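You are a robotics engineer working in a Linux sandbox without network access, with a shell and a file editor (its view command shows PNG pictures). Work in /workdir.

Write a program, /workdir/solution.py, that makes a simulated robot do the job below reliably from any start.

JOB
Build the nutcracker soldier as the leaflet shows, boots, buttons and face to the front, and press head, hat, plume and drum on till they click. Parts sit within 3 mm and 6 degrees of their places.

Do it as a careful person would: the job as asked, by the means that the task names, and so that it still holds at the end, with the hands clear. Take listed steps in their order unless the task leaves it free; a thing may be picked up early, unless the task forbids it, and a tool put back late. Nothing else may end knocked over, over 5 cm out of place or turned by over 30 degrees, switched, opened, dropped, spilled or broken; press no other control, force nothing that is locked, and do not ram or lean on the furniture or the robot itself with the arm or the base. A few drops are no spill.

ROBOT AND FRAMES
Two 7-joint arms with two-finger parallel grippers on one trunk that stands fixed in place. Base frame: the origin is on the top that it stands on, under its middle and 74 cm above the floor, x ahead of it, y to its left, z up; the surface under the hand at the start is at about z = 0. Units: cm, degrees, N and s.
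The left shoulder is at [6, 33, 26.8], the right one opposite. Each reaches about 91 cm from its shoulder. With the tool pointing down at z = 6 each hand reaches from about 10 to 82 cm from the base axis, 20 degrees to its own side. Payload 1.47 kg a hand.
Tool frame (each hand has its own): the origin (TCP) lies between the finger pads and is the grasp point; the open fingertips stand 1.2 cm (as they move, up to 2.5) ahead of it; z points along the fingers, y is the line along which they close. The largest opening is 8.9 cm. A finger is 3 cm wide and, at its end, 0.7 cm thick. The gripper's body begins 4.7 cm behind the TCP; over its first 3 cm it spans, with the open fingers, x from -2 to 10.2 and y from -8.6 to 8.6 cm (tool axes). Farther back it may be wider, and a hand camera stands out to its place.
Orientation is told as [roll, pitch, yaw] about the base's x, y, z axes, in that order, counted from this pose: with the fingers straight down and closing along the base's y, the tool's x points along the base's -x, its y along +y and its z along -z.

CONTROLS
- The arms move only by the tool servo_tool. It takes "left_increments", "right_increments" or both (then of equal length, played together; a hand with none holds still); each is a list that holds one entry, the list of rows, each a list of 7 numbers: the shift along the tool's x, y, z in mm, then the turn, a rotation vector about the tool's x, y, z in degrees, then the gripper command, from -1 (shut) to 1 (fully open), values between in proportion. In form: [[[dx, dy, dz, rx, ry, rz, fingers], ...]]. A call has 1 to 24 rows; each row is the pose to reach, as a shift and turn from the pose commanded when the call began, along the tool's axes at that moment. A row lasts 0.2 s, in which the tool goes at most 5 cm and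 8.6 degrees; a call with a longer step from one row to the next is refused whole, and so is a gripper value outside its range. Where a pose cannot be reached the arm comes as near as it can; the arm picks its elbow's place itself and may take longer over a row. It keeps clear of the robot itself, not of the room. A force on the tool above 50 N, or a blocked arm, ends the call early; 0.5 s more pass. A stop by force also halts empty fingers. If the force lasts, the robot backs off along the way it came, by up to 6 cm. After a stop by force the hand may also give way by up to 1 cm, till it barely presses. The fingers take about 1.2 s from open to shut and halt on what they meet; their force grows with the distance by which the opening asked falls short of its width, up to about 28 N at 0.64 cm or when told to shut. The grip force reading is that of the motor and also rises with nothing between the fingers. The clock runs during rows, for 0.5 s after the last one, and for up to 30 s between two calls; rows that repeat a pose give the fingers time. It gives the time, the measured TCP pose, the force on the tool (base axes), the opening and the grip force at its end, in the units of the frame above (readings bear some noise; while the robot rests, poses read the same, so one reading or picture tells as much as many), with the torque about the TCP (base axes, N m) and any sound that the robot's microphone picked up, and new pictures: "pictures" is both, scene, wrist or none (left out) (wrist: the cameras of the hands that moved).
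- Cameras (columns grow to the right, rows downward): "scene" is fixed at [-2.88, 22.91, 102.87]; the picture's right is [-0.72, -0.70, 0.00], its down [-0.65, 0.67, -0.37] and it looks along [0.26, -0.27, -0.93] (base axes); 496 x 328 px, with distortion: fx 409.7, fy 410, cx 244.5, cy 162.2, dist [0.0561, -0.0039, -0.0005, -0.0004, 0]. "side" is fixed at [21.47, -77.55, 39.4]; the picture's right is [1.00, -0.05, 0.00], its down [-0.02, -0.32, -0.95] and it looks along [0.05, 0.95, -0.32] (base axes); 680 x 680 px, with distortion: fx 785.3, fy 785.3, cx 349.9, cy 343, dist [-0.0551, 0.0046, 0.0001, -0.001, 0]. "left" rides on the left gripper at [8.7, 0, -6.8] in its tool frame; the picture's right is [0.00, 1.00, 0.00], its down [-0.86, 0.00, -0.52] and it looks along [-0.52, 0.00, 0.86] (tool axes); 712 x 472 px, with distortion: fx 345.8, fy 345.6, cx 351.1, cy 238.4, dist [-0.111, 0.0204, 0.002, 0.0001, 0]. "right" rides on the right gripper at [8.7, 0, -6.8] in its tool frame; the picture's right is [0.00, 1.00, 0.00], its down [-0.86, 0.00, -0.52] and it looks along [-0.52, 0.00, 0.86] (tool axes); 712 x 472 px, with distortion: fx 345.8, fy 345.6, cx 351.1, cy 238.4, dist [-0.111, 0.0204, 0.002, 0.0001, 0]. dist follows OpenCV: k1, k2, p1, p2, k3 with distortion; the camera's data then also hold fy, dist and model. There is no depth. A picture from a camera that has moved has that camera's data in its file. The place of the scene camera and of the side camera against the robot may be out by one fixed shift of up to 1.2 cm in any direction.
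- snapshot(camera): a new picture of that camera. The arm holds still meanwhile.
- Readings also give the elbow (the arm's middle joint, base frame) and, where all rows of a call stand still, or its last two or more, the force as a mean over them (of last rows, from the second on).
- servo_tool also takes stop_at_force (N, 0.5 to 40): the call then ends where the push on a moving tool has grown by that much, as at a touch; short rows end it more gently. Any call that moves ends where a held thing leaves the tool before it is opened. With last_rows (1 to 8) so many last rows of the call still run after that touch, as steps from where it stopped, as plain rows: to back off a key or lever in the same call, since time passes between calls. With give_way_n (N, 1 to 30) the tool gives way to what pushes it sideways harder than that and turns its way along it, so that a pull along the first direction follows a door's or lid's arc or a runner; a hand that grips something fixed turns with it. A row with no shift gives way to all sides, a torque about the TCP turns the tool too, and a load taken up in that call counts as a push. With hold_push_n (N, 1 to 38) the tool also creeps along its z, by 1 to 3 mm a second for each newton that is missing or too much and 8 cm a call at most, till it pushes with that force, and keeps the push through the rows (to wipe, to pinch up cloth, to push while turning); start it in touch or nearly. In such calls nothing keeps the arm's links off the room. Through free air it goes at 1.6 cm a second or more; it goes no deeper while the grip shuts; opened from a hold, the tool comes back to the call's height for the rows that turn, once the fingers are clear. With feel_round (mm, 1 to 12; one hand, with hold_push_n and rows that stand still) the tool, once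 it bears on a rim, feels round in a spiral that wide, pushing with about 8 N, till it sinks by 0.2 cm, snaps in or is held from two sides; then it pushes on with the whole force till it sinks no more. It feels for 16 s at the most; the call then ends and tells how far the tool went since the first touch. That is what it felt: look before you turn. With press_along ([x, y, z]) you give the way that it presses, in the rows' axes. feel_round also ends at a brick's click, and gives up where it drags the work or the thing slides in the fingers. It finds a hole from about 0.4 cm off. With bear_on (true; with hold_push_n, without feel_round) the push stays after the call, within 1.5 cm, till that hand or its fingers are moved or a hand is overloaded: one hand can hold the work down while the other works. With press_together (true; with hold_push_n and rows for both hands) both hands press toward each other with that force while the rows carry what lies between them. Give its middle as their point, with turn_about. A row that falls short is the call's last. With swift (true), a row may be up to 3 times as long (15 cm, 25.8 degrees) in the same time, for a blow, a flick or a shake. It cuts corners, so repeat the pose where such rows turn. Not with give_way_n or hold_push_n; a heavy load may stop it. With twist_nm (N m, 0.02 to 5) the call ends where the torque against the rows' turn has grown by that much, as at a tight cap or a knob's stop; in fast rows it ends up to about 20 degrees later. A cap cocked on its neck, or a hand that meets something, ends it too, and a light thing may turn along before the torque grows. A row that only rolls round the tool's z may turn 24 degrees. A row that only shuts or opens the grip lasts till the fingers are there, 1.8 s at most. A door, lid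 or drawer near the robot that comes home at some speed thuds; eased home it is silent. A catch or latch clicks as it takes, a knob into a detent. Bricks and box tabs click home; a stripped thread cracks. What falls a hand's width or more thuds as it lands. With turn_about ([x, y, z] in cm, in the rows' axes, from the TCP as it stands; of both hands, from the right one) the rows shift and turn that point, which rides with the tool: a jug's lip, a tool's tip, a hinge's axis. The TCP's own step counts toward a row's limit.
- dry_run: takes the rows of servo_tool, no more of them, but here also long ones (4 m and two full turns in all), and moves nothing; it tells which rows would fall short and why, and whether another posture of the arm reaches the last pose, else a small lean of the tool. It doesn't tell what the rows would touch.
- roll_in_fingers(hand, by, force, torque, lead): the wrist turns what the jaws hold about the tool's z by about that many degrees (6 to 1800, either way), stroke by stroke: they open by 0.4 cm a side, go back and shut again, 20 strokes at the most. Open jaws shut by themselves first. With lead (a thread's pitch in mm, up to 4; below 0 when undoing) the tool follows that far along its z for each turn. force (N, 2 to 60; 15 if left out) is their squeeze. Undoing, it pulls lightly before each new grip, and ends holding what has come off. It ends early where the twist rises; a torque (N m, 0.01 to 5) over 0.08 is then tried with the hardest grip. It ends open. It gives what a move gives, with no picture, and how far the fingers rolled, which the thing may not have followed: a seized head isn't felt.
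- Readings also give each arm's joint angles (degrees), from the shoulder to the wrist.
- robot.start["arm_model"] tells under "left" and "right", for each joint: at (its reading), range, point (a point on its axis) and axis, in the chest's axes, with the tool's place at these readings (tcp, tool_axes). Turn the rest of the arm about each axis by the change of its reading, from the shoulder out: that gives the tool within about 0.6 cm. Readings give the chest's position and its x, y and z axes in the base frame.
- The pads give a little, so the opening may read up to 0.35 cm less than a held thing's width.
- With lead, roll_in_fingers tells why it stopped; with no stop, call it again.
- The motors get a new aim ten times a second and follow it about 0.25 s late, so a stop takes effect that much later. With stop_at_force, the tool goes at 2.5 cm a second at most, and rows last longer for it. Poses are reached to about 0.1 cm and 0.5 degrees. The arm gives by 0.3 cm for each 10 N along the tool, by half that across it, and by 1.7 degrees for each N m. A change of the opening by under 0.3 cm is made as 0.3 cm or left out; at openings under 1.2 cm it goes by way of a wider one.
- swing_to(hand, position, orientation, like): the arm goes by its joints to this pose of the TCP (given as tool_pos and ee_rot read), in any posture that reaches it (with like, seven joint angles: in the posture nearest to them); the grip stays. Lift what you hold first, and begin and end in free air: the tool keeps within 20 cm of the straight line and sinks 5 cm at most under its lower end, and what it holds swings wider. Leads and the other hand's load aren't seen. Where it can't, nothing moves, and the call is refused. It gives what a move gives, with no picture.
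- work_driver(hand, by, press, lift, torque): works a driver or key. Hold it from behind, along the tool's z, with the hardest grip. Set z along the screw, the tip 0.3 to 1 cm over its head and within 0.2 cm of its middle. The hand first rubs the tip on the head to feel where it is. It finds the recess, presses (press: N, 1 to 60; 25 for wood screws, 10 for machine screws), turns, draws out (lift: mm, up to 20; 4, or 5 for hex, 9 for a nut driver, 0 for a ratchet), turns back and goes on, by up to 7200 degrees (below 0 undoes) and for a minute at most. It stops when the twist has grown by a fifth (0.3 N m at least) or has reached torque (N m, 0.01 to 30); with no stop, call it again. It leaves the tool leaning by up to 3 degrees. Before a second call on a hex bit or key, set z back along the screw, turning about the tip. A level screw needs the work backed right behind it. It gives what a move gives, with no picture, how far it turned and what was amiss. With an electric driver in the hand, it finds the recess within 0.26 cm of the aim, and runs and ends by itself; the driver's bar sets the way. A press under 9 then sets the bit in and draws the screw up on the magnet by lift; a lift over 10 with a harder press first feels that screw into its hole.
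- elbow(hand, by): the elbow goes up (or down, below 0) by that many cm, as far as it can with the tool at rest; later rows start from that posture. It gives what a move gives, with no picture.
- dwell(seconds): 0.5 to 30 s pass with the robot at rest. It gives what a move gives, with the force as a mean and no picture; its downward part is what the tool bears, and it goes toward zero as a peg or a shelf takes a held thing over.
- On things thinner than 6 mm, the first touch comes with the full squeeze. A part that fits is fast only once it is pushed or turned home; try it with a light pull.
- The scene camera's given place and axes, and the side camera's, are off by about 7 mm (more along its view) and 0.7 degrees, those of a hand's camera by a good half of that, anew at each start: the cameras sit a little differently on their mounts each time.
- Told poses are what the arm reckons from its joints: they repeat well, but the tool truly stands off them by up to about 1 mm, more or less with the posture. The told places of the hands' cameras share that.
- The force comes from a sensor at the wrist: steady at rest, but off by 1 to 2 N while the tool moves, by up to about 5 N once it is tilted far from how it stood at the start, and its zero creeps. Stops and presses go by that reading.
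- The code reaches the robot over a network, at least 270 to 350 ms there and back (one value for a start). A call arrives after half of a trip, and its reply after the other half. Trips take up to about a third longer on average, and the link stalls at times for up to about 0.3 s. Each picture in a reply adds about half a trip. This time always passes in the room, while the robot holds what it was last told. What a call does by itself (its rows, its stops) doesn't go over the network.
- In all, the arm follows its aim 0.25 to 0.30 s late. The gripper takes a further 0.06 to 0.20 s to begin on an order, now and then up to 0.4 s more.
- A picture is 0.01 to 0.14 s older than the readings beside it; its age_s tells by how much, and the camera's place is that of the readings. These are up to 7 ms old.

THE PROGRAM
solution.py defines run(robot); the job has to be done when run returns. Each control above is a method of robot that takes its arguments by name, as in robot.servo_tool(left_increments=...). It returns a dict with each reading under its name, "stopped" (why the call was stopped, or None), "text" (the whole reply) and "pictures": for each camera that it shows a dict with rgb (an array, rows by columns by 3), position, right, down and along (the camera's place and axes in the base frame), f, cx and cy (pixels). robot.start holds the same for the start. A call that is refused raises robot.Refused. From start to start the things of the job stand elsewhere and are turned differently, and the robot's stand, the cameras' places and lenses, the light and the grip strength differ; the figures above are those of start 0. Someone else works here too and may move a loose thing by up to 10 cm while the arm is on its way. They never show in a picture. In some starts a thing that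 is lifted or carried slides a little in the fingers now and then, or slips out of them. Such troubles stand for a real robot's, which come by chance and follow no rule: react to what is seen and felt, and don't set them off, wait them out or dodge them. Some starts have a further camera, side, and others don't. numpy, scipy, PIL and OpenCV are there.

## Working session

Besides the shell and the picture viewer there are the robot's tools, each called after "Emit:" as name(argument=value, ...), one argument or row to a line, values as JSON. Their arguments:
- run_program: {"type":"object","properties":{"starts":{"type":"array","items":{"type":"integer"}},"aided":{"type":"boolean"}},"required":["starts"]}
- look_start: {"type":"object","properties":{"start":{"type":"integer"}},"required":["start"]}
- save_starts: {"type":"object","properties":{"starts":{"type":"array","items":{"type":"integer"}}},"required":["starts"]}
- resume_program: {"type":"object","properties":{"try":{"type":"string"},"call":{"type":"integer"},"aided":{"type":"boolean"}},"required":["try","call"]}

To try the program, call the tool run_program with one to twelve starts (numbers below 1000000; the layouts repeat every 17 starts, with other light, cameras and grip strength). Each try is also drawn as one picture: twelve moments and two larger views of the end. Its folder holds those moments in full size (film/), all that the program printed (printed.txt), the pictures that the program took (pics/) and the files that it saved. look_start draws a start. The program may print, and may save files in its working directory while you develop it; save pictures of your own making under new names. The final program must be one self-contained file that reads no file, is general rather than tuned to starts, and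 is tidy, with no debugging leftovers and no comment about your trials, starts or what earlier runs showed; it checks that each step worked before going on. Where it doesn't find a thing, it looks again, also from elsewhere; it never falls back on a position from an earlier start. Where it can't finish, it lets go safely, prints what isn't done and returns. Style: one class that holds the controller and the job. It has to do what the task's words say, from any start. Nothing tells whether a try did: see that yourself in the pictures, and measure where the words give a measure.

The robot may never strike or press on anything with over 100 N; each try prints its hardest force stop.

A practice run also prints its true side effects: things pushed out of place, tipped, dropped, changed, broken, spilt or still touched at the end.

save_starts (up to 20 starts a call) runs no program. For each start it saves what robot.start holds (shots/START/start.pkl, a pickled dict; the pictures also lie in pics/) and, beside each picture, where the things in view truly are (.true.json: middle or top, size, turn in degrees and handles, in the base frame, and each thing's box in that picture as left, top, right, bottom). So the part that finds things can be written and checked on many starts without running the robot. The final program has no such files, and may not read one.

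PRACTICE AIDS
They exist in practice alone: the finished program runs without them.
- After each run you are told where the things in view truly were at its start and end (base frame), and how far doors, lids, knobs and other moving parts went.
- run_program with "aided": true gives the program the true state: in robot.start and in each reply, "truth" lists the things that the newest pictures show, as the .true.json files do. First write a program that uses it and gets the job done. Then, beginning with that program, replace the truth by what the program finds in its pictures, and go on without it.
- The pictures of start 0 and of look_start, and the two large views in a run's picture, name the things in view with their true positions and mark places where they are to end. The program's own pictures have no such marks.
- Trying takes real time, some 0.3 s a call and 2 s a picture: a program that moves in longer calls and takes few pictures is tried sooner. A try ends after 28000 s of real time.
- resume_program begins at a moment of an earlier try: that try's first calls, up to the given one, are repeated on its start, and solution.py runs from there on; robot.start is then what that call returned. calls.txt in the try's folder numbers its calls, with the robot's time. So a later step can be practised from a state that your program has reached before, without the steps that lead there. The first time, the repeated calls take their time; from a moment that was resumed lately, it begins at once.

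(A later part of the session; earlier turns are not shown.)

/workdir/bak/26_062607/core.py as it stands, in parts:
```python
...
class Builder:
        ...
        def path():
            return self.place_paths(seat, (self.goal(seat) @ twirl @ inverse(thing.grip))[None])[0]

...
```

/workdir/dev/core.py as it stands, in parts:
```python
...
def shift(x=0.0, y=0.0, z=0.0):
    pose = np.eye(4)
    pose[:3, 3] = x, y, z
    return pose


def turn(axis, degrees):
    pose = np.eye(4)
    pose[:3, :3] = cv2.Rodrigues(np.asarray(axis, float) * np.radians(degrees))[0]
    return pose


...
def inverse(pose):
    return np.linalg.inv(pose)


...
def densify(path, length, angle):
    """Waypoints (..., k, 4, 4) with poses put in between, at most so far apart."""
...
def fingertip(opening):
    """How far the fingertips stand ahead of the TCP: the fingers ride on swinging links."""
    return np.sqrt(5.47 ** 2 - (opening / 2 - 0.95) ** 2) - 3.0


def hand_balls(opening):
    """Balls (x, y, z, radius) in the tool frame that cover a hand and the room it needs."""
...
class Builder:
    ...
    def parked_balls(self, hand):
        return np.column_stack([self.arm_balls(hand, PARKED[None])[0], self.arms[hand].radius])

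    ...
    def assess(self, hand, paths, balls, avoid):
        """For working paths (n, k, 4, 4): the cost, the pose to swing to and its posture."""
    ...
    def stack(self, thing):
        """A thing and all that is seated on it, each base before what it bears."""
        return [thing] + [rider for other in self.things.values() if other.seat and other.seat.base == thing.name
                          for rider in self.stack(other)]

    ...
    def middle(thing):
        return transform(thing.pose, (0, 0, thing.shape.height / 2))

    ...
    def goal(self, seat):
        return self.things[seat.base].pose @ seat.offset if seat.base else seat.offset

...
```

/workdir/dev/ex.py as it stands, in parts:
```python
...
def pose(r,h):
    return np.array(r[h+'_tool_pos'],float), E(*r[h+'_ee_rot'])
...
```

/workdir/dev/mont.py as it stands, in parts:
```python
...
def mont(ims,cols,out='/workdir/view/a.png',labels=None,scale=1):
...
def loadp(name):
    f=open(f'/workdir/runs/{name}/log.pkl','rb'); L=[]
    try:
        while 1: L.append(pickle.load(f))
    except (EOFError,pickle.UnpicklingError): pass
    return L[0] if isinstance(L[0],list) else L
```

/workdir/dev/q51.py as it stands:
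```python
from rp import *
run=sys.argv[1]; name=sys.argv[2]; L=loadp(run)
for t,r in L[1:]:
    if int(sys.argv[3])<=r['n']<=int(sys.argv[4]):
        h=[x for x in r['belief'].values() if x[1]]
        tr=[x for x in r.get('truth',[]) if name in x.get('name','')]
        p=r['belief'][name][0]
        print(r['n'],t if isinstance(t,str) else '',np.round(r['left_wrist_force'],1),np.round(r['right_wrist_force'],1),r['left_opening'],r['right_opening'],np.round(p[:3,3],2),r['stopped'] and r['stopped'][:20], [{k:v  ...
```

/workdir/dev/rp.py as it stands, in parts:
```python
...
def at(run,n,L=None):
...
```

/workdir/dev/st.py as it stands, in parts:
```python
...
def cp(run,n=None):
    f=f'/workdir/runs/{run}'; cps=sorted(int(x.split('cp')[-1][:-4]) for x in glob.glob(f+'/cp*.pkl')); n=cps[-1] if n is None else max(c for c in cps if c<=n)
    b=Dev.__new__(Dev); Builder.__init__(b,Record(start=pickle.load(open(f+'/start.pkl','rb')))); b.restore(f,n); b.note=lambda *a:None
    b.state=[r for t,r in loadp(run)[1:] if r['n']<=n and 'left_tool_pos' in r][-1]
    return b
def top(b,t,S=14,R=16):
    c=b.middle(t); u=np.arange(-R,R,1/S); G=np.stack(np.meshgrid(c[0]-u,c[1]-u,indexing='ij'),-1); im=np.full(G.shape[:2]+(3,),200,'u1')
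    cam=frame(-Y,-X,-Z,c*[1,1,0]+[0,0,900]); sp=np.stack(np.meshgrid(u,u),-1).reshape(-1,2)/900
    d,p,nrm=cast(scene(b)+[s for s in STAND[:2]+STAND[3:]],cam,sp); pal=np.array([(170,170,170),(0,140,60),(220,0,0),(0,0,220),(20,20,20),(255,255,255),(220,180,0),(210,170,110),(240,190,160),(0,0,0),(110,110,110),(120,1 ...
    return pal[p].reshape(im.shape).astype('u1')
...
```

View /workdir/view/a.png

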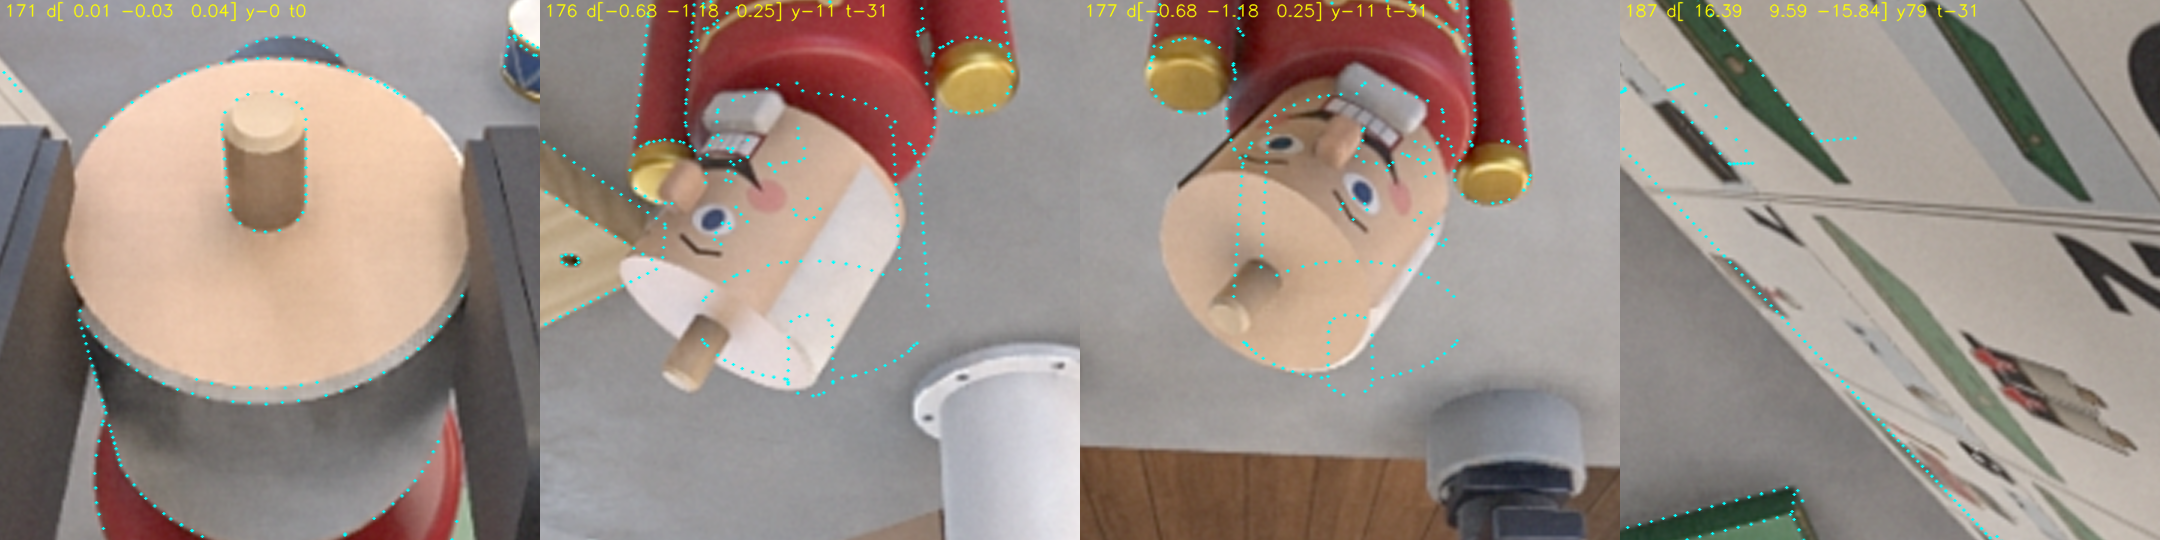

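```bash
cd /workdir/dev; export OMP_NUM_THREADS=1 OPENBLAS_NUM_THREADS=1; cat st.py; cat q49.py; python q51.py 032_start115 staff 264 290 | cut -c1-220; grep -n '"staff": shape' -A8 p0b_shapes.py
```

```text
"""builder restored at a checkpoint"""
from rp import *
def cp(run,n=None):
    f=f'/workdir/runs/{run}'; cps=sorted(int(x.split('cp')[-1][:-4]) for x in glob.glob(f+'/cp*.pkl')); n=cps[-1] if n is None else max(c for c in cps if c<=n)
    b=Dev.__new__(Dev); Builder.__init__(b,Record(start=pickle.load(open(f+'/start.pkl','rb')))); b.restore(f,n); b.note=lambda *a:None
    b.state=[r for t,r in loadp(run)[1:] if r['n']<=n and 'left_tool_pos' in r][-1]
    return b
def top(b,t,S=14,R=16):
    c=b.middle(t); u=np.arange(-R,R,1/S); G=np.stack(np.meshgrid(c[0]-u,c[1]-u,indexing='ij'),-1); im=np.full(G.shape[:2]+(3,),200,'u1')
    cam=frame(-Y,-X,-Z,c*[1,1,0]+[0,0,900]); sp=np.stack(np.meshgrid(u,u),-1).reshape(-1,2)/900
    d,p,nrm=cast(scene(b)+[s for s in STAND[:2]+STAND[3:]],cam,sp); pal=np.array([(170,170,170),(0,140,60),(220,0,0),(0,0,220),(20,20,20),(255,255,255),(220,180,0),(210,170,110),(240,190,160),(0,0,0),(110,110,110),(120,120,200),(200,100,200),(200,100,200)])
    return pal[p].reshape(im.shape).astype('u1')
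CASES=[('021_start0','plume',None),('021_start13','one leg',None),('021_start16','one arm',None),('021_start4','coat',None),('021_start7','plume',None),('021_start9','other leg',None),('021_start14','drum',None),('021_start7','coat',154)]
if __name__=='__main__':
  ims=[]
  for run,name,n in CASES:
    b=cp(run,n); t=b.things[name]; ims.append(top(b,t,10))
    g,own=grasp_choices(t.shape,t.pose); u=np.isfinite(own); o=[]
    for gape in (1.6,0.7):
        c=b.tightness(t.pose@g[u],t,gape,.12); tools=(t.pose@g[u])[np.isfinite(c)]; tools=tools[np.random.permutation(len(tools))[:100]]
        o.append((np.isfinite(c).sum(),[int(np.isfinite(b.path_costs(h,t,b.pick_paths(t,tools),gape)).sum()) if len(tools) else 0 for h in HANDS]))
    print(run,name,b.middle(t),t.pose[:3,2],o)
  mont(ims,4,labels=[c[0][4:] for c in CASES])
from st import *
for run,n in [('031_start107',383),('031_start108',501),('031_start105',334),('031_start105',440),('031_start103',393),('031_start1006',312),('031_start110',366),('031_start112',591)]:
    b=cp(run,n); t=b.things['staff']; lean=(inverse(b.goal(t.seat))@t.pose)[:2,2]*57.3; out=[]
    for depth in (1.0,.7):
      for H in ((10.5,60),(10.5,75),(10.5,90),(8.5,45),(8.5,75),(6.5,45),(6.5,60)):
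        tools=np.array([t.pose@shift(z=H[0])@turn(Z,a)@turn(Y,s*H[1])@TOOL_DOWN@shift(z=depth-fingertip(1.0)) for s in(-1,1) for a in AZIMUTHS])
        paths=np.stack([tools@shift(z=-6.),tools,tools],1); balls=hand_balls(2.0)
        room=np.minimum(b.room(densify(paths,1.5,15),balls,['staff']).min(1),np.where(b.room(tools,balls)>.15,9,-1)); ok=room>.15
        best=-1
        if ok.any():
            c=np.min([b.assess(h,paths[ok],balls,b.parked_balls(OTHER[h]))[0] for h in HANDS],0); g=c<MARGINAL-5
            if g.any(): best=room[ok][g].max()
        out.append('%5.2f'%best)
      out.append('|')
    print(run[9:].ljust(4),np.round(lean,1),*out)
264 staff [-2.3 -0.5 -0.3] [ 0.4 -0.2  0.5] 0.59 2.76 [11.9   6.97  4.59] None [{'centre': [11.9, 7.0, 12.5], 'yaw': 179.0, 'tilt': 1, 'foot_top_z': [4.6, 20.3]}]
265 staff [-2.7 -0.3 -0.3] [0.4 0.1 0.4] 0.59 2.76 [13.08  7.29  2.15] None [{'centre': [13.1, 7.3, 10.0], 'yaw': 179.0, 'tilt': 1, 'foot_top_z': [2.2, 17.8]}]
266 staff [-2.5  0.1 -0.2] [0.1 0.  0.6] 0.59 2.76 [13.08  7.37  1.63] stopped in row 6 (le [{'centre': [13.1, 7.4, 9.5], 'yaw': 179.0, 'tilt': 1, 'foot_top_z': [1.7, 17.3]}]
267 staff [-3.6 -0.3  2.7] [0.1 0.1 0.7] 0.59 2.76 [13.09  7.27  0.35] None [{'centre': [13.1, 7.3, 8.2], 'yaw': 179.0, 'tilt': 0, 'foot_top_z': [0.4, 16.0]}]
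268 staff [-3.3 -0.5  2.5] [0.1 0.1 1. ] 0.59 2.76 [13.09  7.26  0.35] None [{'centre': [13.1, 7.3, 8.2], 'yaw': 179.0, 'tilt': 0, 'foot_top_z': [0.4, 16.0]}]
269 staff [-2.8 -0.7 -0.2] [ 0.1 -0.2  0.7] 0.81 2.76 [13.1   7.31  0.44] None [{'centre': [13.0, 7.3, 8.2], 'yaw': 179.0, 'tilt': 0, 'foot_top_z': [0.4, 16.0]}]
270 staff [-2.4 -0.6 -0.2] [ 0.4 -0.2  0.6] 1.67 2.76 [13.1   7.31  0.44] None [{'centre': [12.7, 7.3, 8.2], 'yaw': 179.0, 'tilt': 2, 'foot_top_z': [0.4, 16.0]}]
271 staff [-2.8 -0.3 -0.7] [0.1 0.  0.5] 1.67 2.76 [13.1   7.31  0.44] None [{'centre': [12.7, 7.3, 8.2], 'yaw': 179.0, 'tilt': 2, 'foot_top_z': [0.4, 16.0]}]
272 staff [-2.3 -0.9 -0.3] [0.2 0.  0.5] 1.67 2.76 [13.1   7.31  0.44] None [{'centre': [12.7, 7.3, 8.2], 'yaw': 179.0, 'tilt': 2, 'foot_top_z': [0.4, 16.0]}]
273 staff [-2.2 -0.7 -0.6] [0.5 0.  0.6] 1.67 2.76 [13.1   7.31  0.44] None [{'centre': [12.7, 7.3, 8.2], 'yaw': 179.0, 'tilt': 2, 'foot_top_z': [0.4, 16.0]}]
274 staff [-2.2 -0.7 -0.5] [ 0.4 -0.1  0.4] 2.01 2.76 [13.03  7.23  0.43] None [{'centre': [12.7, 7.3, 8.2], 'yaw': 179.0, 'tilt': 2, 'foot_top_z': [0.4, 16.0]}]
275 staff [-3.1 -0.1 -1.5] [0.1 0.  0.5] 2.01 2.76 [13.03  7.23  0.43] None [{'centre': [12.7, 7.3, 8.2], 'yaw': 179.0, 'tilt': 2, 'foot_top_z': [0.4, 16.0]}]
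276 staff [-3.3  0.  -1.2] [ 0.1 -0.4  0.5] 2.01 2.76 [13.03  7.23  0.43] None [{'centre': [12.7, 7.3, 8.2], 'yaw': 179.0, 'tilt': 2, 'foot_top_z': [0.4, 16.0]}]
277 staff [-3.5  0.  -1.3] [ 0.2 -0.2  0.6] 0.59 2.76 [13.03  7.23  0.43] None [{'centre': [12.7, 7.3, 8.2], 'yaw': 179.0, 'tilt': 2, 'foot_top_z': [0.4, 16.0]}]
278 staff [-3.2 -0.2 -0.9] [0.3 0.  0.6] 0.59 2.76 [13.03  7.23  0.43] None [{'centre': [12.9, 7.5, 8.2], 'yaw': 179.0, 'tilt': 2, 'foot_top_z': [0.4, 16.0]}]
279 staff [-3.6 -0.1 -1.6] [ 0.1 -0.1  0.5] 0.81 2.76 [13.03  7.23  0.43] None [{'centre': [12.8, 7.5, 8.2], 'yaw': 179.0, 'tilt': 3, 'foot_top_z': [0.4, 16.0]}]
280 staff [-3.5 -0.2 -1.5] [0.  0.  0.6] 2.01 2.76 [13.03  7.23  0.43] None [{'centre': [12.8, 7.6, 8.2], 'yaw': 179.0, 'tilt': 3, 'foot_top_z': [0.4, 16.0]}]
281 staff [-2.7  0.4 -1.3] [ 0.3 -0.3  0.6] 2.01 2.76 [13.01  7.23  0.44] None [{'centre': [12.8, 7.6, 8.2], 'yaw': 179.0, 'tilt': 3, 'foot_top_z': [0.4, 16.0]}]
282 staff [-1.7 -0.7 -0.1] [ 0.4 -0.1  0.5] 2.01 2.76 [13.01  7.23  0.44] None [{'centre': [12.8, 7.6, 8.2], 'yaw': 179.0, 'tilt': 3, 'foot_top_z': [0.4, 16.0]}]
283 staff [-2.3 -0.7 -0.1] [ 0.3 -0.1  0.3] 2.01 2.76 [13.01  7.23  0.44] None [{'centre': [12.8, 7.6, 8.2], 'yaw': 179.0, 'tilt': 3, 'foot_top_z': [0.4, 16.0]}]
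284 staff [-2.2 -0.2 -0.6] [ 0.3 -0.1  0.3] 2.01 2.76 [13.05  7.27  0.42] None [{'centre': [12.8, 7.6, 8.2], 'yaw': 179.0, 'tilt': 3, 'foot_top_z': [0.4, 16.0]}]
285 staff [-2.2 -1.  -0.5] [ 0.4 -0.3  0.7] 2.01 2.76 [13.05  7.27  0.42] None [{'centre': [12.8, 7.6, 8.2], 'yaw': 179.0, 'tilt': 3, 'foot_top_z': [0.4, 16.0]}]
286 staff [-2.2 -0.5 -0.4] [ 0.3 -0.4  0. ] 2.01 2.76 [13.03  7.26  0.45] None [{'centre': [12.8, 7.6, 8.2], 'yaw': 179.0, 'tilt': 3, 'foot_top_z': [0.4, 16.0]}]
287 staff [-2.5 -0.7 -0.6] [0.3 0.  0.3] 2.01 2.76 [13.03  7.26  0.45] None [{'centre': [12.8, 7.6, 8.2], 'yaw': 179.0, 'tilt': 3, 'foot_top_z': [0.4, 16.0]}]
288 staff [-1.9 -0.9 -0.3] [ 0.3 -0.2  0.6] 2.01 2.76 [13.04  7.25  0.45] None [{'centre': [12.8, 7.6, 8.2], 'yaw': 179.0, 'tilt': 3, 'foot_top_z': [0.4, 16.0]}]
289 staff [-2.2 -0.6 -0.1] [0.4 0.1 0.6] 2.01 2.76 [13.04  7.25  0.45] None [{'centre': [12.8, 7.6, 8.2], 'yaw': 179.0, 'tilt': 3, 'foot_top_z': [0.4, 16.0]}]
290 staff [-2.3 -0.9 -0.4] [ 0.2 -0.3  0.7] 2.01 2.76 [13.05  7.26  0.43] None [{'centre': [12.8, 7.6, 8.2], 'yaw': 179.0, 'tilt': 3, 'foot_top_z': [0.4, 16.0]}]
168:    "staff": shape(
169-        [rod(0, 13.4, 0.3, GOLD, sides=16), lathe([(0.68, 13.4), (0.7, 14.8), (0.18, 15.6)], GOLD, sides=16)],
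170-        [bound(0, 13.4, 0.3), bound(13.4, 15.6, 0.7)], ([GOLD], 9.0), column(0.35, 13.0, 0.32) + column(14, 14.9, 0.7),
171-        grain=0.3, tilts=(86, 90), turns_freely=True, width=0.6, shaft=(3.0, 13.0), holds=(6.0, 8.0, 10.0)),
172-}
173-
174-# In the order in which they are looked for, with the regions of those that are only in the way.
175-THINGS = ("plinth", "rack", "leaflet", "tin", "staff", "plume", "coat", "hat", "drum", "head",
176-          "one leg", "other leg", "one arm", "other arm", "glass")
```

```bash
cd /workdir/dev; export OMP_NUM_THREADS=1 OPENBLAS_NUM_THREADS=1; cat > q52.py <<'E'
from rp import *
import re
E_=[]
for run in sorted(glob.glob('/workdir/runs/03[012]_*')+glob.glob('/workdir/runs/02[79]_*')):
    run=run.split('/')[-1]
    try: lines=[l for l in open(f'/workdir/runs/{run}/notes.txt') if 'audit staff' in l]
    except: continue
    if not lines: continue
    L=loadp(run); R={r['n']:r for t,r in L[1:]}; out=[]
    for l in lines[:5]:
        n=int(l.split()[0]); r=R.get(n+1)
        if r is None: continue
        tr=[x for x in R[n].get('truth',[]) if 'staff' in x['name']]; tp=[x for x in R[n].get('truth',[]) if 'plinth' in x['name']]
        if not tr or not tp: continue
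        P=r['belief']['plinth'][0]; S=r['belief']['staff'][0]; goal=P@STEPS['staff'][0].offset
        est=(inverse(goal)@S@[0,0,7.8,1])[:2]; true=(inverse(goal)@np.array([*tr[0]['centre'],1]))[:2]
        f=float(l.split()[-1]); out.append('%s %s f%.1f t%d'%(np.round(est,1),np.round(true,1),f,tr[0]['tilt']))
        if f>=.55: E_.append(est-true)
    print(run[:3]+run[9:].ljust(5),' | '.join(out))
print(np.std(E_,0),np.mean(E_,0))
E
python q52.py
```

```text
0270     [ 0.3 -0.2] [ 0.3 -0.1] f1.1 t3 | [ 0.3 -0.3] [ 0.3 -0.2] f1.2 t3 | [ 0.3 -0.3] [ 0.3 -0.2] f1.3 t3 | [ 0.2 -0.2] [ 0.3 -0.1] f1.0 t2 | [ 0.2 -0.2] [ 0.3 -0.1] f1.0 t2
0271     [ 0. -0.] [-0.1 -0.1] f0.2 t0 | [-0. -0.] [-0.1 -0.1] f0.1 t0 | [-0. -0.] [-0.1 -0.1] f0.1 t0 | [ 0. -0.] [-0.  -0.1] f0.2 t0 | [ 0. -0.] [-0.  -0.1] f0.1 t0
0273     [-0.2  0.4] [-0.2  0.3] f1.4 t3 | [-0.2  0.4] [-0.1  0.3] f1.3 t3 | [-0.2  0.4] [-0.1  0.3] f1.3 t3 | [ 0.4 -0.1] [ 0.4 -0.1] f1.4 t3 | [ 0.4 -0.1] [ 0.4 -0.1] f1.3 t3
0274     [-0.  0.] [-0.2  0. ] f0.8 t1 | [-0.2  0. ] [-0.2  0. ] f0.6 t1 | [-0.2  0. ] [-0.2  0. ] f0.6 t1 | [ 0.3 -0.2] [ 0.2 -0.3] f1.2 t3 | [ 0.3 -0.2] [ 0.2 -0.3] f1.2 t3
0275     [0.1 0.2] [0.1 0.2] f0.8 t2 | [0.1 0.2] [0.1 0.3] f0.9 t2 | [0.1 0.2] [0.1 0.3] f0.9 t2 | [0.2 0.3] [0.2 0.3] f1.2 t3 | [0.2 0.3] [0.2 0.3] f1.3 t3
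0279     [-0.  0.] [0.  0.1] f0.2 t0 | [-0.  0.] [-0.   0.1] f0.1 t0 | [-0.  0.] [-0.   0.1] f0.1 t0 | [ 0. -0.] [0.1 0.1] f0.1 t0 | [ 0. -0.] [0.1 0.1] f0.2 t0
0290     [-0.  0.] [0.  0.1] f0.1 t0 | [0.  0.1] [0.  0.1] f0.2 t0 | [0.  0.1] [0.  0.1] f0.2 t0 | [ 0.2 -0.1] [ 0.2 -0.1] f0.7 t2 | [ 0.2 -0.1] [ 0.2 -0.1] f0.7 t2
0291     [0. 0.] [-0.1 -0. ] f0.5 t1 | [-0.2  0. ] [-0.1  0. ] f0.6 t1 | [-0.2  0. ] [-0.1  0. ] f0.6 t1 | [-0. -0.] [-0.1 -0.1] f0.1 t0 | [-0. -0.] [-0.1 -0.1] f0.1 t0
0293     [0. 0.] [-0.  -0.1] f0.2 t1 | [-0.  -0.1] [-0.1 -0.1] f0.3 t1 | [-0.  -0.1] [-0.1 -0.1] f0.3 t1 | [-0.2 -0.1] [-0.2 -0.1] f0.6 t1 | [-0.2 -0.1] [-0.2 -0.1] f0.6 t1
0294     [ 0.2 -0.3] [ 0.1 -0.3] f1.3 t3 | [ 0.2 -0.3] [ 0.1 -0.4] f1.2 t3 | [ 0.2 -0.3] [ 0.1 -0.4] f1.2 t3 | [-0.1  0.3] [-0.2  0.3] f0.9 t2 | [-0.1  0.3] [-0.2  0.3] f0.9 t2
0301010  [0. 0.] [ 0.1 -0. ] f0.3 t1 | [-0. -0.] [ 0. -0.] f0.2 t0
0301011  [0.3 0.1] [0.3 0.1] f1.2 t3 | [-0. -0.] [ 0. -0.] f0.1 t0 | [0. 0.] [-0.1  0.1] f0.1 t0 | [-0. -0.] [-0.1  0. ] f0.1 t0
030106   [-0.   0.3] [-0.   0.2] f1.0 t2 | [0.2 0.4] [0.3 0.3] f1.4 t3 | [-0.2  0.1] [-0.1  0. ] f0.8 t2 | [-0.  0.] [0.1 0.1] f0.6 t2 | [-0.2  0.4] [-0.1  0.4] f1.4 t3
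030107   [0.1 0.4] [0.1 0.4] f1.3 t3 | [0. 0.] [-0.1 -0.1] f0.6 t1 | [0. 0.] [-0.1 -0.1] f0.6 t1 | [-0.  0.] [-0.  -0.1] f0.7 t1 | [-0.4 -0.2] [-0.3 -0.2] f1.4 t3
030108   [-0. -0.] [-0.   0.1] f0.4 t1 | [-0.  0.] [0.  0.2] f0.7 t2 | [0. 0.] [0.  0.3] f0.8 t2 | [-0.3 -0.2] [-0.3 -0.3] f1.0 t3 | [-0.  0.] [ 0.  -0.2] f0.3 t2
030110   [0. 0.] [-0.  0.] f0.1 t0 | [0. 0.] [-0.  0.] f0.1 t0 | [ 0. -0.] [-0.  0.] f0.3 t0 | [0. 0.] [-0.  0.] f0.1 t0 | [ 0. -0.] [-0.  0.] f0.2 t0
030111   [ 0. -0.] [-0.1  0.2] f0.5 t1 | [-0.2  0.2] [-0.3  0.2] f1.0 t2 | [-0.4 -0.1] [-0.4 -0.1] f1.3 t3 | [ 0. -0.] [-0. -0.] f0.1 t0 | [-0.  0.] [-0. -0.] f0.1 t0
030112   [0.2 0.4] [0.2 0.4] f1.5 t3 | [0. 0.] [-0.1 -0. ] f0.7 t1 | [0. 0.] [0. 0.] f0.1 t0 | [-0. -0.] [0. 0.] f0.1 t0 | [-0.2  0.3] [-0.2  0.3] f1.1 t3
0311006  [0.3 0.3] [0.2 0.3] f1.3 t3 | [0.3 0.3] [0.2 0.3] f1.4 t3 | [0.2 0.3] [0.2 0.3] f1.3 t3 | [0.2 0.3] [0.2 0.3] f1.4 t3 | [0.3 0.3] [0.2 0.3] f1.2 t3
0311012  [ 0.1 -0.2] [ 0.1 -0.2] f0.9 t2 | [0. 0.] [-0. -0.] f0.1 t0 | [-0.  0.] [-0.  0.] f0.1 t0 | [-0. -0.] [-0.1  0. ] f0.0 t0 | [0. 0.] [-0.1  0.1] f0.0 t0
031103   [-0. -0.] [0.1 0.3] f0.6 t2 | [0.2 0.4] [0.2 0.4] f1.4 t3 | [0.2 0.4] [0.2 0.4] f1.3 t3 | [0.2 0.3] [0.2 0.4] f1.0 t3 | [-0. -0.] [0.  0.1] f0.1 t0
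031105   [0.1 0.2] [0.1 0.3] f0.9 t2 | [0.1 0.2] [0.1 0.3] f0.9 t2 | [0.1 0.2] [0.1 0.3] f0.8 t2 | [0.1 0.3] [0.1 0.3] f0.9 t2 | [0.1 0.2] [0.1 0.3] f0.8 t2
031106   [0. 0.] [0. 0.] f0.3 t0 | [-0. -0.] [ 0.  -0.1] f0.2 t0 | [-0.  0.] [ 0.1 -0. ] f0.1 t0
031107   [0.  0.4] [0.  0.4] f1.2 t3 | [0.  0.4] [0.  0.4] f1.2 t3 | [0.  0.3] [0.  0.4] f1.2 t3 | [0.  0.4] [0.  0.4] f1.2 t3 | [0.  0.4] [0.  0.4] f1.3 t3
031108   [0. 0.] [-0.1  0. ] f0.3 t0 | [ 0. -0.] [-0. -0.] f0.3 t0 | [ 0.3 -0.1] [0.3 0. ] f1.0 t2 | [0.3 0. ] [0.3 0. ] f0.9 t2 | [ 0.3 -0.1] [0.3 0. ] f1.2 t2
031110   [-0.3 -0.2] [-0.3 -0.2] f1.1 t3 | [-0.  0.] [0. 0.] f0.1 t0 | [ 0. -0.] [0. 0.] f0.1 t0 | [-0.  -0.3] [ 0.  -0.3] f1.0 t2 | [-0.2 -0.3] [-0.2 -0.3] f1.2 t3
031112   [-0.  0.] [0.1 0. ] f0.1 t0 | [-0.  0.] [ 0. -0.] f0.1 t0 | [-0.4  0. ] [-0.3  0.1] f1.2 t3 | [ 0.  -0.3] [ 0.1 -0.3] f1.1 t3 | [ 0. -0.] [ 0.1 -0. ] f0.2 t0
0321013  [-0. -0.] [-0.  0.] f0.1 t0 | [-0.  0.] [-0.1  0. ] f0.3 t0 | [ 0. -0.] [-0.1  0. ] f0.2 t0
0321015  [0.1 0.1] [0.3 0.5] f3.6 t8 | [-0.  0.] [-0.1 -0. ] f0.2 t0 | [0. 0.] [ 0. -0.] f0.2 t0 | [ 0. -0.] [0. 0.] f0.3 t0
032113   [0.3 0.3] [0.2 0.2] f1.4 t3 | [-0.  0.] [ 0.1 -0.1] f0.4 t1 | [-0.  0.] [-0.1 -0. ] f0.2 t0
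032114   [0.3 0.1] [0.3 0.2] f0.9 t3 | [-0.2 -0.5] [-0.1 -0.4] f1.7 t3 | [0.1 0.2] [0.2 0.2] f0.8 t2 | [-0. -0.] [0.1 0. ] f0.2 t1 | [-0.  0.] [ 0. -0.] f0.1 t0
032115   [-0.2 -0.2] [-0.3  0.1] f0.9 t2 | [-0.3  0.3] [-0.2  0.3] f1.4 t3 | [-0.2  0.2] [-0.2  0.3] f1.1 t3 | [-0.3  0.3] [-0.2  0.3] f1.4 t3 | [-0.2  0.2] [-0.2  0.3] f1.1 t3
032116   [0. 0.] [ 0.1 -0. ] f0.1 t0 | [-0. -0.] [ 0.1 -0. ] f0.1 t0 | [-0. -0.] [ 0.1 -0. ] f0.1 t0
032118   [0.1 0.2] [0.1 0.2] f0.8 t2 | [-0. -0.] [ 0.1 -0.1] f0.2 t0 | [-0.  0.] [ 0.1 -0. ] f0.2 t0 | [-0. -0.] [0. 0.] f0.1 t0
032119   [-0.3 -0.1] [-0.3 -0.2] f1.0 t3 | [0. 0.] [-0.1 -0.1] f0.3 t1 | [-0. -0.] [ 0. -0.] f0.1 t0
[0.06 0.09] [-0.01 -0.02]
```

```bash
cd /workdir/dev; export OMP_NUM_THREADS=1 OPENBLAS_NUM_THREADS=1; cat > q53.py <<'E'
from st import *
HS=[(12,75),(12,90),(10.5,45),(10.5,60),(10.5,75),(10.5,90),(8.5,30),(8.5,45),(8.5,60),(8.5,75),(6.5,30),(6.5,45),(6.5,60),(5,45),(5,60)]
print(HS)
for run,n in [('032_start115',283),('032_start115',273),('031_start107',383),('031_start105',334),('031_start1006',312)]:
    b=cp(run,n); t=b.things['staff']; lean=(inverse(b.goal(t.seat))@t.pose)[:2,2]*57.3
    for op in (2.0,1.5):
      out=[]
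      for H in HS:
        tools=np.array([t.pose@shift(z=H[0])@turn(Z,a)@turn(Y,s*H[1])@TOOL_DOWN@shift(z=.7-fingertip(.6)) for s in(-1,1) for a in AZIMUTHS])
        paths=np.stack([tools@shift(z=-6.),tools,tools],1); balls=hand_balls(op)
        room=np.minimum(b.room(densify(paths,1.5,15),balls,['staff']).min(1),np.where(b.room(tools,balls)>.15,9,-1)); ok=room>.0
        best=-1
        if ok.any():
            c=np.min([b.assess(h,paths[ok],balls,b.parked_balls(OTHER[h]))[0] for h in HANDS],0); g=c<MARGINAL-5
            if g.any(): best=room[ok][g].max()
        out.append('%5.2f'%best)
      print(run[9:].ljust(4),op,np.round(lean,1),*out)
E
python q53.py; python - <<'E'
import sys; sys.path.insert(0,'/workdir/dev')
from st import *
b=cp('032_start115',283); t=b.things['staff']; cv2.imwrite('/workdir/view/a.png',top(b,t,14,24)[...,::-1])
E
```

```text
[(12, 75), (12, 90), (10.5, 45), (10.5, 60), (10.5, 75), (10.5, 90), (8.5, 30), (8.5, 45), (8.5, 60), (8.5, 75), (6.5, 30), (6.5, 45), (6.5, 60), (5, 45), (5, 60)]
115  2.0 [-2.2  2.3]  0.28  0.41 -1.00  0.15  0.27  0.15 -1.00 -1.00 -1.00 -1.00 -1.00 -1.00 -1.00 -1.00 -1.00
115  1.5 [-2.2  2.3] -1.00 -1.00  0.33  0.38  0.49  0.17 -1.00 -1.00  0.31  0.17 -1.00 -1.00 -1.00 -1.00 -1.00
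115  2.0 [-1.5 -1.5]  0.55  0.61  0.28  0.31  0.51  0.57 -1.00 -1.00  0.25  0.45 -1.00 -1.00  0.20 -1.00  0.25
115  1.5 [-1.5 -1.5] -1.00 -1.00  0.38  0.43  0.67  0.73 -1.00 -1.00  0.37  0.61 -1.00 -1.00  0.31 -1.00  0.32
107  2.0 [0.1 2.6]  0.97 -1.00  0.61  0.76  0.56 -1.00  0.51  0.59  0.74  0.58  0.65  0.63  0.78  1.00  1.00
107  1.5 [0.1 2.6] -1.00 -1.00  0.45  0.61  0.55  0.27  0.35  0.45  0.63  0.57  0.59  0.49  0.65  1.00  1.00
105  2.0 [0.5 1.9]  0.50  0.47  0.66  0.66  0.53 -1.00  0.64  0.72  0.69  0.56  0.71  0.79  0.33  1.00  1.00
105  1.5 [0.5 1.9] -1.00 -1.00  0.52  0.58  0.51 -1.00  0.51  0.59  0.61  0.54  0.59  0.66  0.31  1.00  1.00
1006 2.0 [2.  2.1]  0.16 -1.00  0.49  0.38  0.23  0.19  0.50  0.58  0.45  0.31  0.68  0.66 -1.00  1.00  1.00
1006 1.5 [2.  2.1] -1.00 -1.00  0.35  0.29  0.21  0.24  0.36  0.44  0.37  0.29  0.62  0.53 -1.00  1.00  1.00
```

View /workdir/view/a.png

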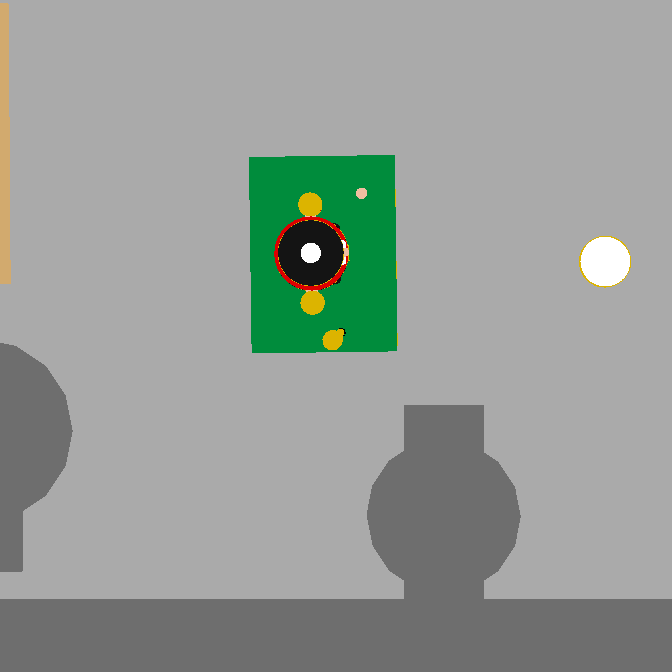

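```bash
cd /workdir/dev; export OMP_NUM_THREADS=1 OPENBLAS_NUM_THREADS=1; grep -nE "INJECT|DROPPED|CAUGHT|SHOVE|closely|plan |reach|failed|gone" ../runs/032_start1014/notes.txt | cut -c1-150 | sed -n 5,24p; grep -n '"glass": ' -A4 p0b_shapes.py; sed -n 272,287p p5_do.py; python - <<'E'
import sys; sys.path.insert(0,'/workdir/dev')
from st import *
b=cp('032_start1014',330); t=[t for t in b.things.values() if t.kind=='arm' and not t.seat and b.middle(t)[1]>45][0]; print(t.name,b.middle(t),b.things['glass'].pose[:3,3],b.things['tin'].pose[:3,3])
L=loadp('032_start1014'); ims=[top(b,t,14,17)]
ns=[r['n'] for _,r in L[1:] if r.get('pictures') and 300<r['n']<330][-3:]
for n in ns:
    bb,v,r=at('032_start1014',n,L); ims.append(cv2.resize(v.rgb,(712,476)))
    print([ (x['name'],x.get('centre'),x.get('size')) for x in r['truth'] if 'glass' in x['name'] or 'arm' in x['name']])
ims[0]=cv2.copyMakeBorder(ims[0],0,0,0,712-476,0)
mont(ims,2)
E
```

```text
44:121 439 other leg plan 1.6 right rack 6.6 [   2.     -0.      7.63 -155.84    0.14   89.98]
49:135 489 other leg closely other leg True 3 [22.85 17.46  1.09] 90
51:139 499 other leg plan 1.6 right rack 6.4 [  2.     0.01   7.63 155.81   0.24 -89.96]
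68:171 587 other leg plan 1.6 right plinth 0.4 [ -0.75   0.     6.47 180.    -0.     0.  ]
80:190 644 coat plan 1.6 right plinth 0.5 [   0.      0.34    4.78 -119.27  119.27   15.7 ]
84:196 658 coat INJECT coat [41.22 21.59  7.86] z 24
86:198 663 coat DROPPED coat
87:198 663 coat put failed
90:212 712 coat closely coat True 3 [41.9  21.11  3.85] 0
92:216 727 coat plan 1.6 right plinth 0.5 [   0.09    0.33    4.78 -102.01  132.95   13.43]
103:232 774 one arm plan 1.6 right rack 4.3 [ -0.47   0.13   7.    19.6  148.89  -5.25]
107:238 788 one arm INJECT one arm [13.65 24.37  7.75] z 22
109:240 793 one arm DROPPED one arm
110:243 802 one arm put failed
113:254 843 one arm closely one arm True 3 [26.92  9.29  0.9 ] 90
115:256 854 one arm plan 1.6 right None 10.5 [  0.39  -1.98   3.4  -60.91 -74.25 -60.91]
129:280 954 one arm closely one arm True 3 [15.49 13.5   0.86] 90
131:285 968 one arm plan 1.6 right rack 7.8 [   0.34   -2.07    5.   -109.88   93.49   45.51]
147:312 1050 one arm plan 1.6 right coat 1.2 [  0.9    0.     6.27   0.   180.     0.  ]
163:334 1115 other arm plan 1.6 left coat 5.5 [  1.05  -0.     6.27 180.    -0.     0.  ]
103:    "glass": shape([rod(2, 17, 0.9, BRUSHES), rod(17, 23, 0.9, BUSY)], [bound(0, 25, 7.0)], ([BRUSHES], 10.0),
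104-                   grain=0.6, turns_freely=True),
105-    "rack": shape(
106-        [block((-6, 6), (-10, 10), (0, RACK_TOP), WOOD)]
107-        + [bore(x, y, RACK_TOP, radius) for x in (-3, 3) for y, radius in ((-7, 0.43), (0, 0.9))],
--
177:REGIONS = {"leaflet": ((42, 74), (-14, 26)), "tin": ((18, 54), (-54, -26)), "glass": ((18, 56), (42, 74))}
178-RACK_HOLES = {"leg": (-7, RACK_TOP - 1.3), "arm": (0, 0.5), "staff": (7, 0.5), "plume": (7, RACK_TOP - 1.2)}
179-# Where fingertips press on a part that clicks: the height on it and their opening.
180-PRESS_AT = {"head": (3.8, 1.4), "hat": (3.8, 0.0), "plume": (3.6, 0.5), "drum": (2.77, 0.0)}
181-PARTS_REGION, WHOLE_TABLE = ((-6, 62), (-42, 58)), ((-12, 72), (-60, 74))
        room = (distance_to(obstacles, shifts[:, :, None] + balls[:, :3]) - balls[:, 3]).min(-1)
        ends = self.middle(thing) + shifts
        outside = np.maximum(np.abs(ends[..., :2] - TABLE_MIDDLE) - TABLE_HALF + 10, 0).sum(-1)
        costs = (0.15 * lengths + 0.3 * outside - np.minimum(room, 3) + self.random.uniform(0, 0.5, room.shape)
                 - 0.5 * np.minimum(distance_to(obstacles, ends + 8 * Z), 10))
        for place in self.cramped:
            costs += np.maximum(6 - np.linalg.norm(ends - place, axis=-1), 0)
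        free = (np.minimum.accumulate(room, 1) > min(room[0, 0], 0.5) - 0.3) & np.isin(lengths, (3, 7, 12))
        return zip(shifts[free], costs[free] - costs.min())

    def pushing_poses(self, floor):
        """The tool's poses (n, 4, 4) that have the shut fingertips just over the floor, and their leans."""
        choices = [(0, 0, roll) for roll in range(0, 360, 45)]
        choices += product(range(0, 360, 30), (25, 45, 65), range(0, 360, 90))
        tools = np.array([turn(Z, toward) @ turn(Y, lean) @ turn(Z, roll) @ TOOL_DOWN @ shift(z=0.3 - fingertip(0.0))
                          for toward, lean, roll in choices])
other arm [24.48 50.07  3.7 ] [38.82 58.15 -2.  ] [ 36.52 -38.22   0.  ]
[('soldier arm', [25.1, 50.5, 3.7], [3.3, 1.7, 7.4]), ('soldier arm', [35.1, 8.0, 11.7], [3.3, 1.7, 7.4])]
[('soldier arm', [25.1, 50.5, 3.7], [3.3, 1.7, 7.4]), ('soldier arm', [35.1, 8.0, 11.6], [3.3, 1.7, 7.4])]
[('soldier arm', [25.1, 50.5, 3.7], [3.3, 1.7, 7.4]), ('soldier arm', [35.1, 8.0, 11.6], [3.3, 1.7, 7.4])]
```

View /workdir/view/a.png

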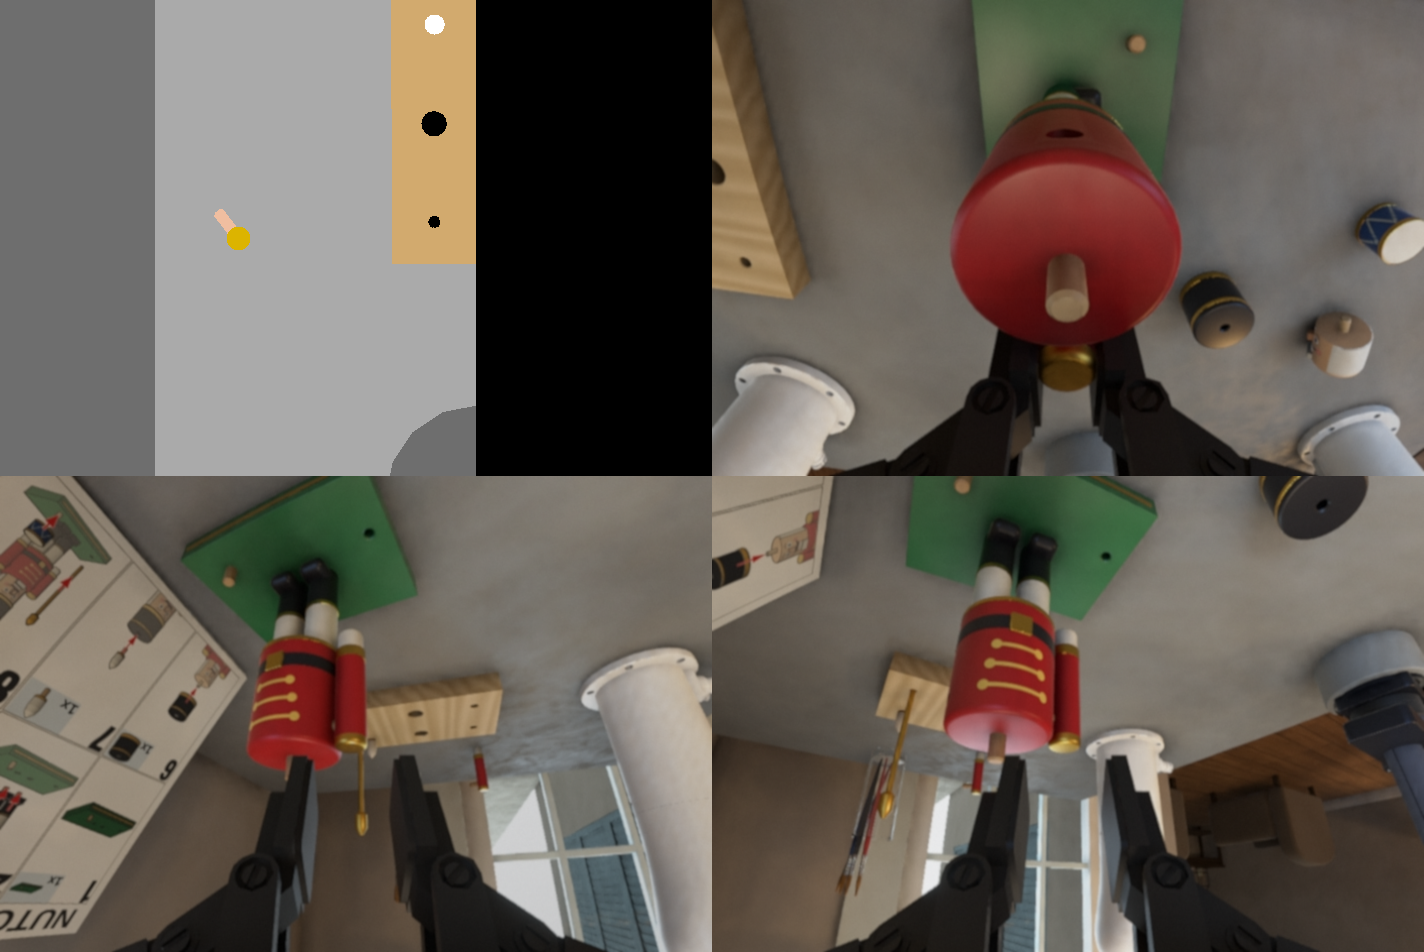

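```bash
cd /workdir/dev; export OMP_NUM_THREADS=1 OPENBLAS_NUM_THREADS=1; grep -nE "INJECT|DROPPED|CAUGHT|SHOVE|closely|plan |reach|failed|gone" ../runs/032_start1014/notes.txt | cut -c1-150 | sed -n 25,40p;  python - <<'E'
import sys; sys.path.insert(0,'/workdir/dev')
from st import *
run='032_start1014'; n0=[int(l.split()[0]) for l in open(f'/workdir/runs/{run}/notes.txt') if 'plan None' in l][0]
b=cp(run,n0); t=b.things['other arm']; print(n0,t.name,b.middle(t),b.things['glass'].pose[:3,3])
L=loadp(run); ims=[top(b,t,14,17)]
ns=[r['n'] for _,r in L[1:] if r.get('pictures') and n0-30<r['n']<=n0][-3:]
for n in ns:
    bb,v,r=at(run,n,L); ims.append(cv2.resize(v.rgb,(712,476)))
    print([ (x['name'],x.get('centre'),x.get('size')) for x in r['truth'] if 'glass' in x['name'] or 'brush' in x['name'] or 'arm' in x['name']])
ims[0]=cv2.copyMakeBorder(ims[0],0,0,0,712-476,0)
mont(ims,2)
E
```

```text
167:342 1134 other arm INJECT other arm [24.53 50.03  7.75] z 28
169:344 1140 other arm DROPPED other arm
170:346 1146 other arm put failed
173:362 1198 other arm closely other arm True 3 [35.63 54.53  0.86] 90
175:366 1212 other arm plan None
176:366 1212 other arm reach other arm 44 None
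179:377 1279 other arm closely other arm True 3 [35.67 54.53  0.85] 90
181:381 1293 other arm plan None
182:381 1293 other arm reach other arm 42 None
185:394 1362 other arm closely other arm True 3 [35.63 54.56  0.81] 90
187:398 1376 other arm plan None
188:398 1376 other arm reach other arm 44 None
191:410 1443 other arm closely other arm True 3 [35.66 54.57  0.87] 90
193:414 1457 other arm plan None
194:414 1457 other arm reach other arm 42 None
197:421 1512 other arm closely other arm True 2 [35.65 54.57  0.86] 90
366 other arm [35.63 54.53  0.86] [38.82 58.15 -2.  ]
[('soldier arm', [35.7, 53.8, 0.7], [3.3, 1.7, 7.4]), ('soldier arm', [35.1, 8.0, 11.6], [3.3, 1.7, 7.4]), ('art brush', [39.8, 61.5, 12.5], [22.5, 0.9, 1.0]), ('art brush', [39.0, 58.2, 12.6], [22.5, 0.9, 1.0]), ('art brush', [40.5, 60.5, 12.6], [22.5, 0.9, 1.0]), ('art brush', [40.0, 58.8, 12.6], [22.5, 0.9, 1.0]), ('tall glass', [38.3, 60.2, 7.5], [6.4, 6.2, 15.0])]
[('soldier arm', [35.7, 53.8, 0.7], [3.3, 1.7, 7.4]), ('soldier arm', [35.1, 8.0, 11.6], [3.3, 1.7, 7.4]), ('art brush', [39.0, 58.2, 12.6], [22.5, 0.9, 1.0]), ('art brush', [40.0, 58.8, 12.6], [22.5, 0.9, 1.0]), ('art brush', [40.5, 60.5, 12.6], [22.5, 0.9, 1.0]), ('art brush', [39.8, 61.5, 12.5], [22.5, 0.9, 1.0]), ('tall glass', [38.3, 60.2, 7.5], [6.4, 6.2, 15.0])]
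[('soldier arm', [35.7, 53.8, 0.7], [3.3, 1.7, 7.4]), ('soldier arm', [35.1, 8.0, 11.6], [3.3, 1.7, 7.4]), ('art brush', [39.0, 58.2, 12.6], [22.5, 0.9, 1.0]), ('art brush', [40.0, 58.8, 12.6], [22.5, 0.9, 1.0]), ('art brush', [40.5, 60.5, 12.6], [22.5, 0.9, 1.0]), ('art brush', [39.8, 61.5, 12.5], [22.5, 0.9, 1.0]), ('tall glass', [38.3, 60.2, 7.5], [6.4, 6.2, 15.0])]
```

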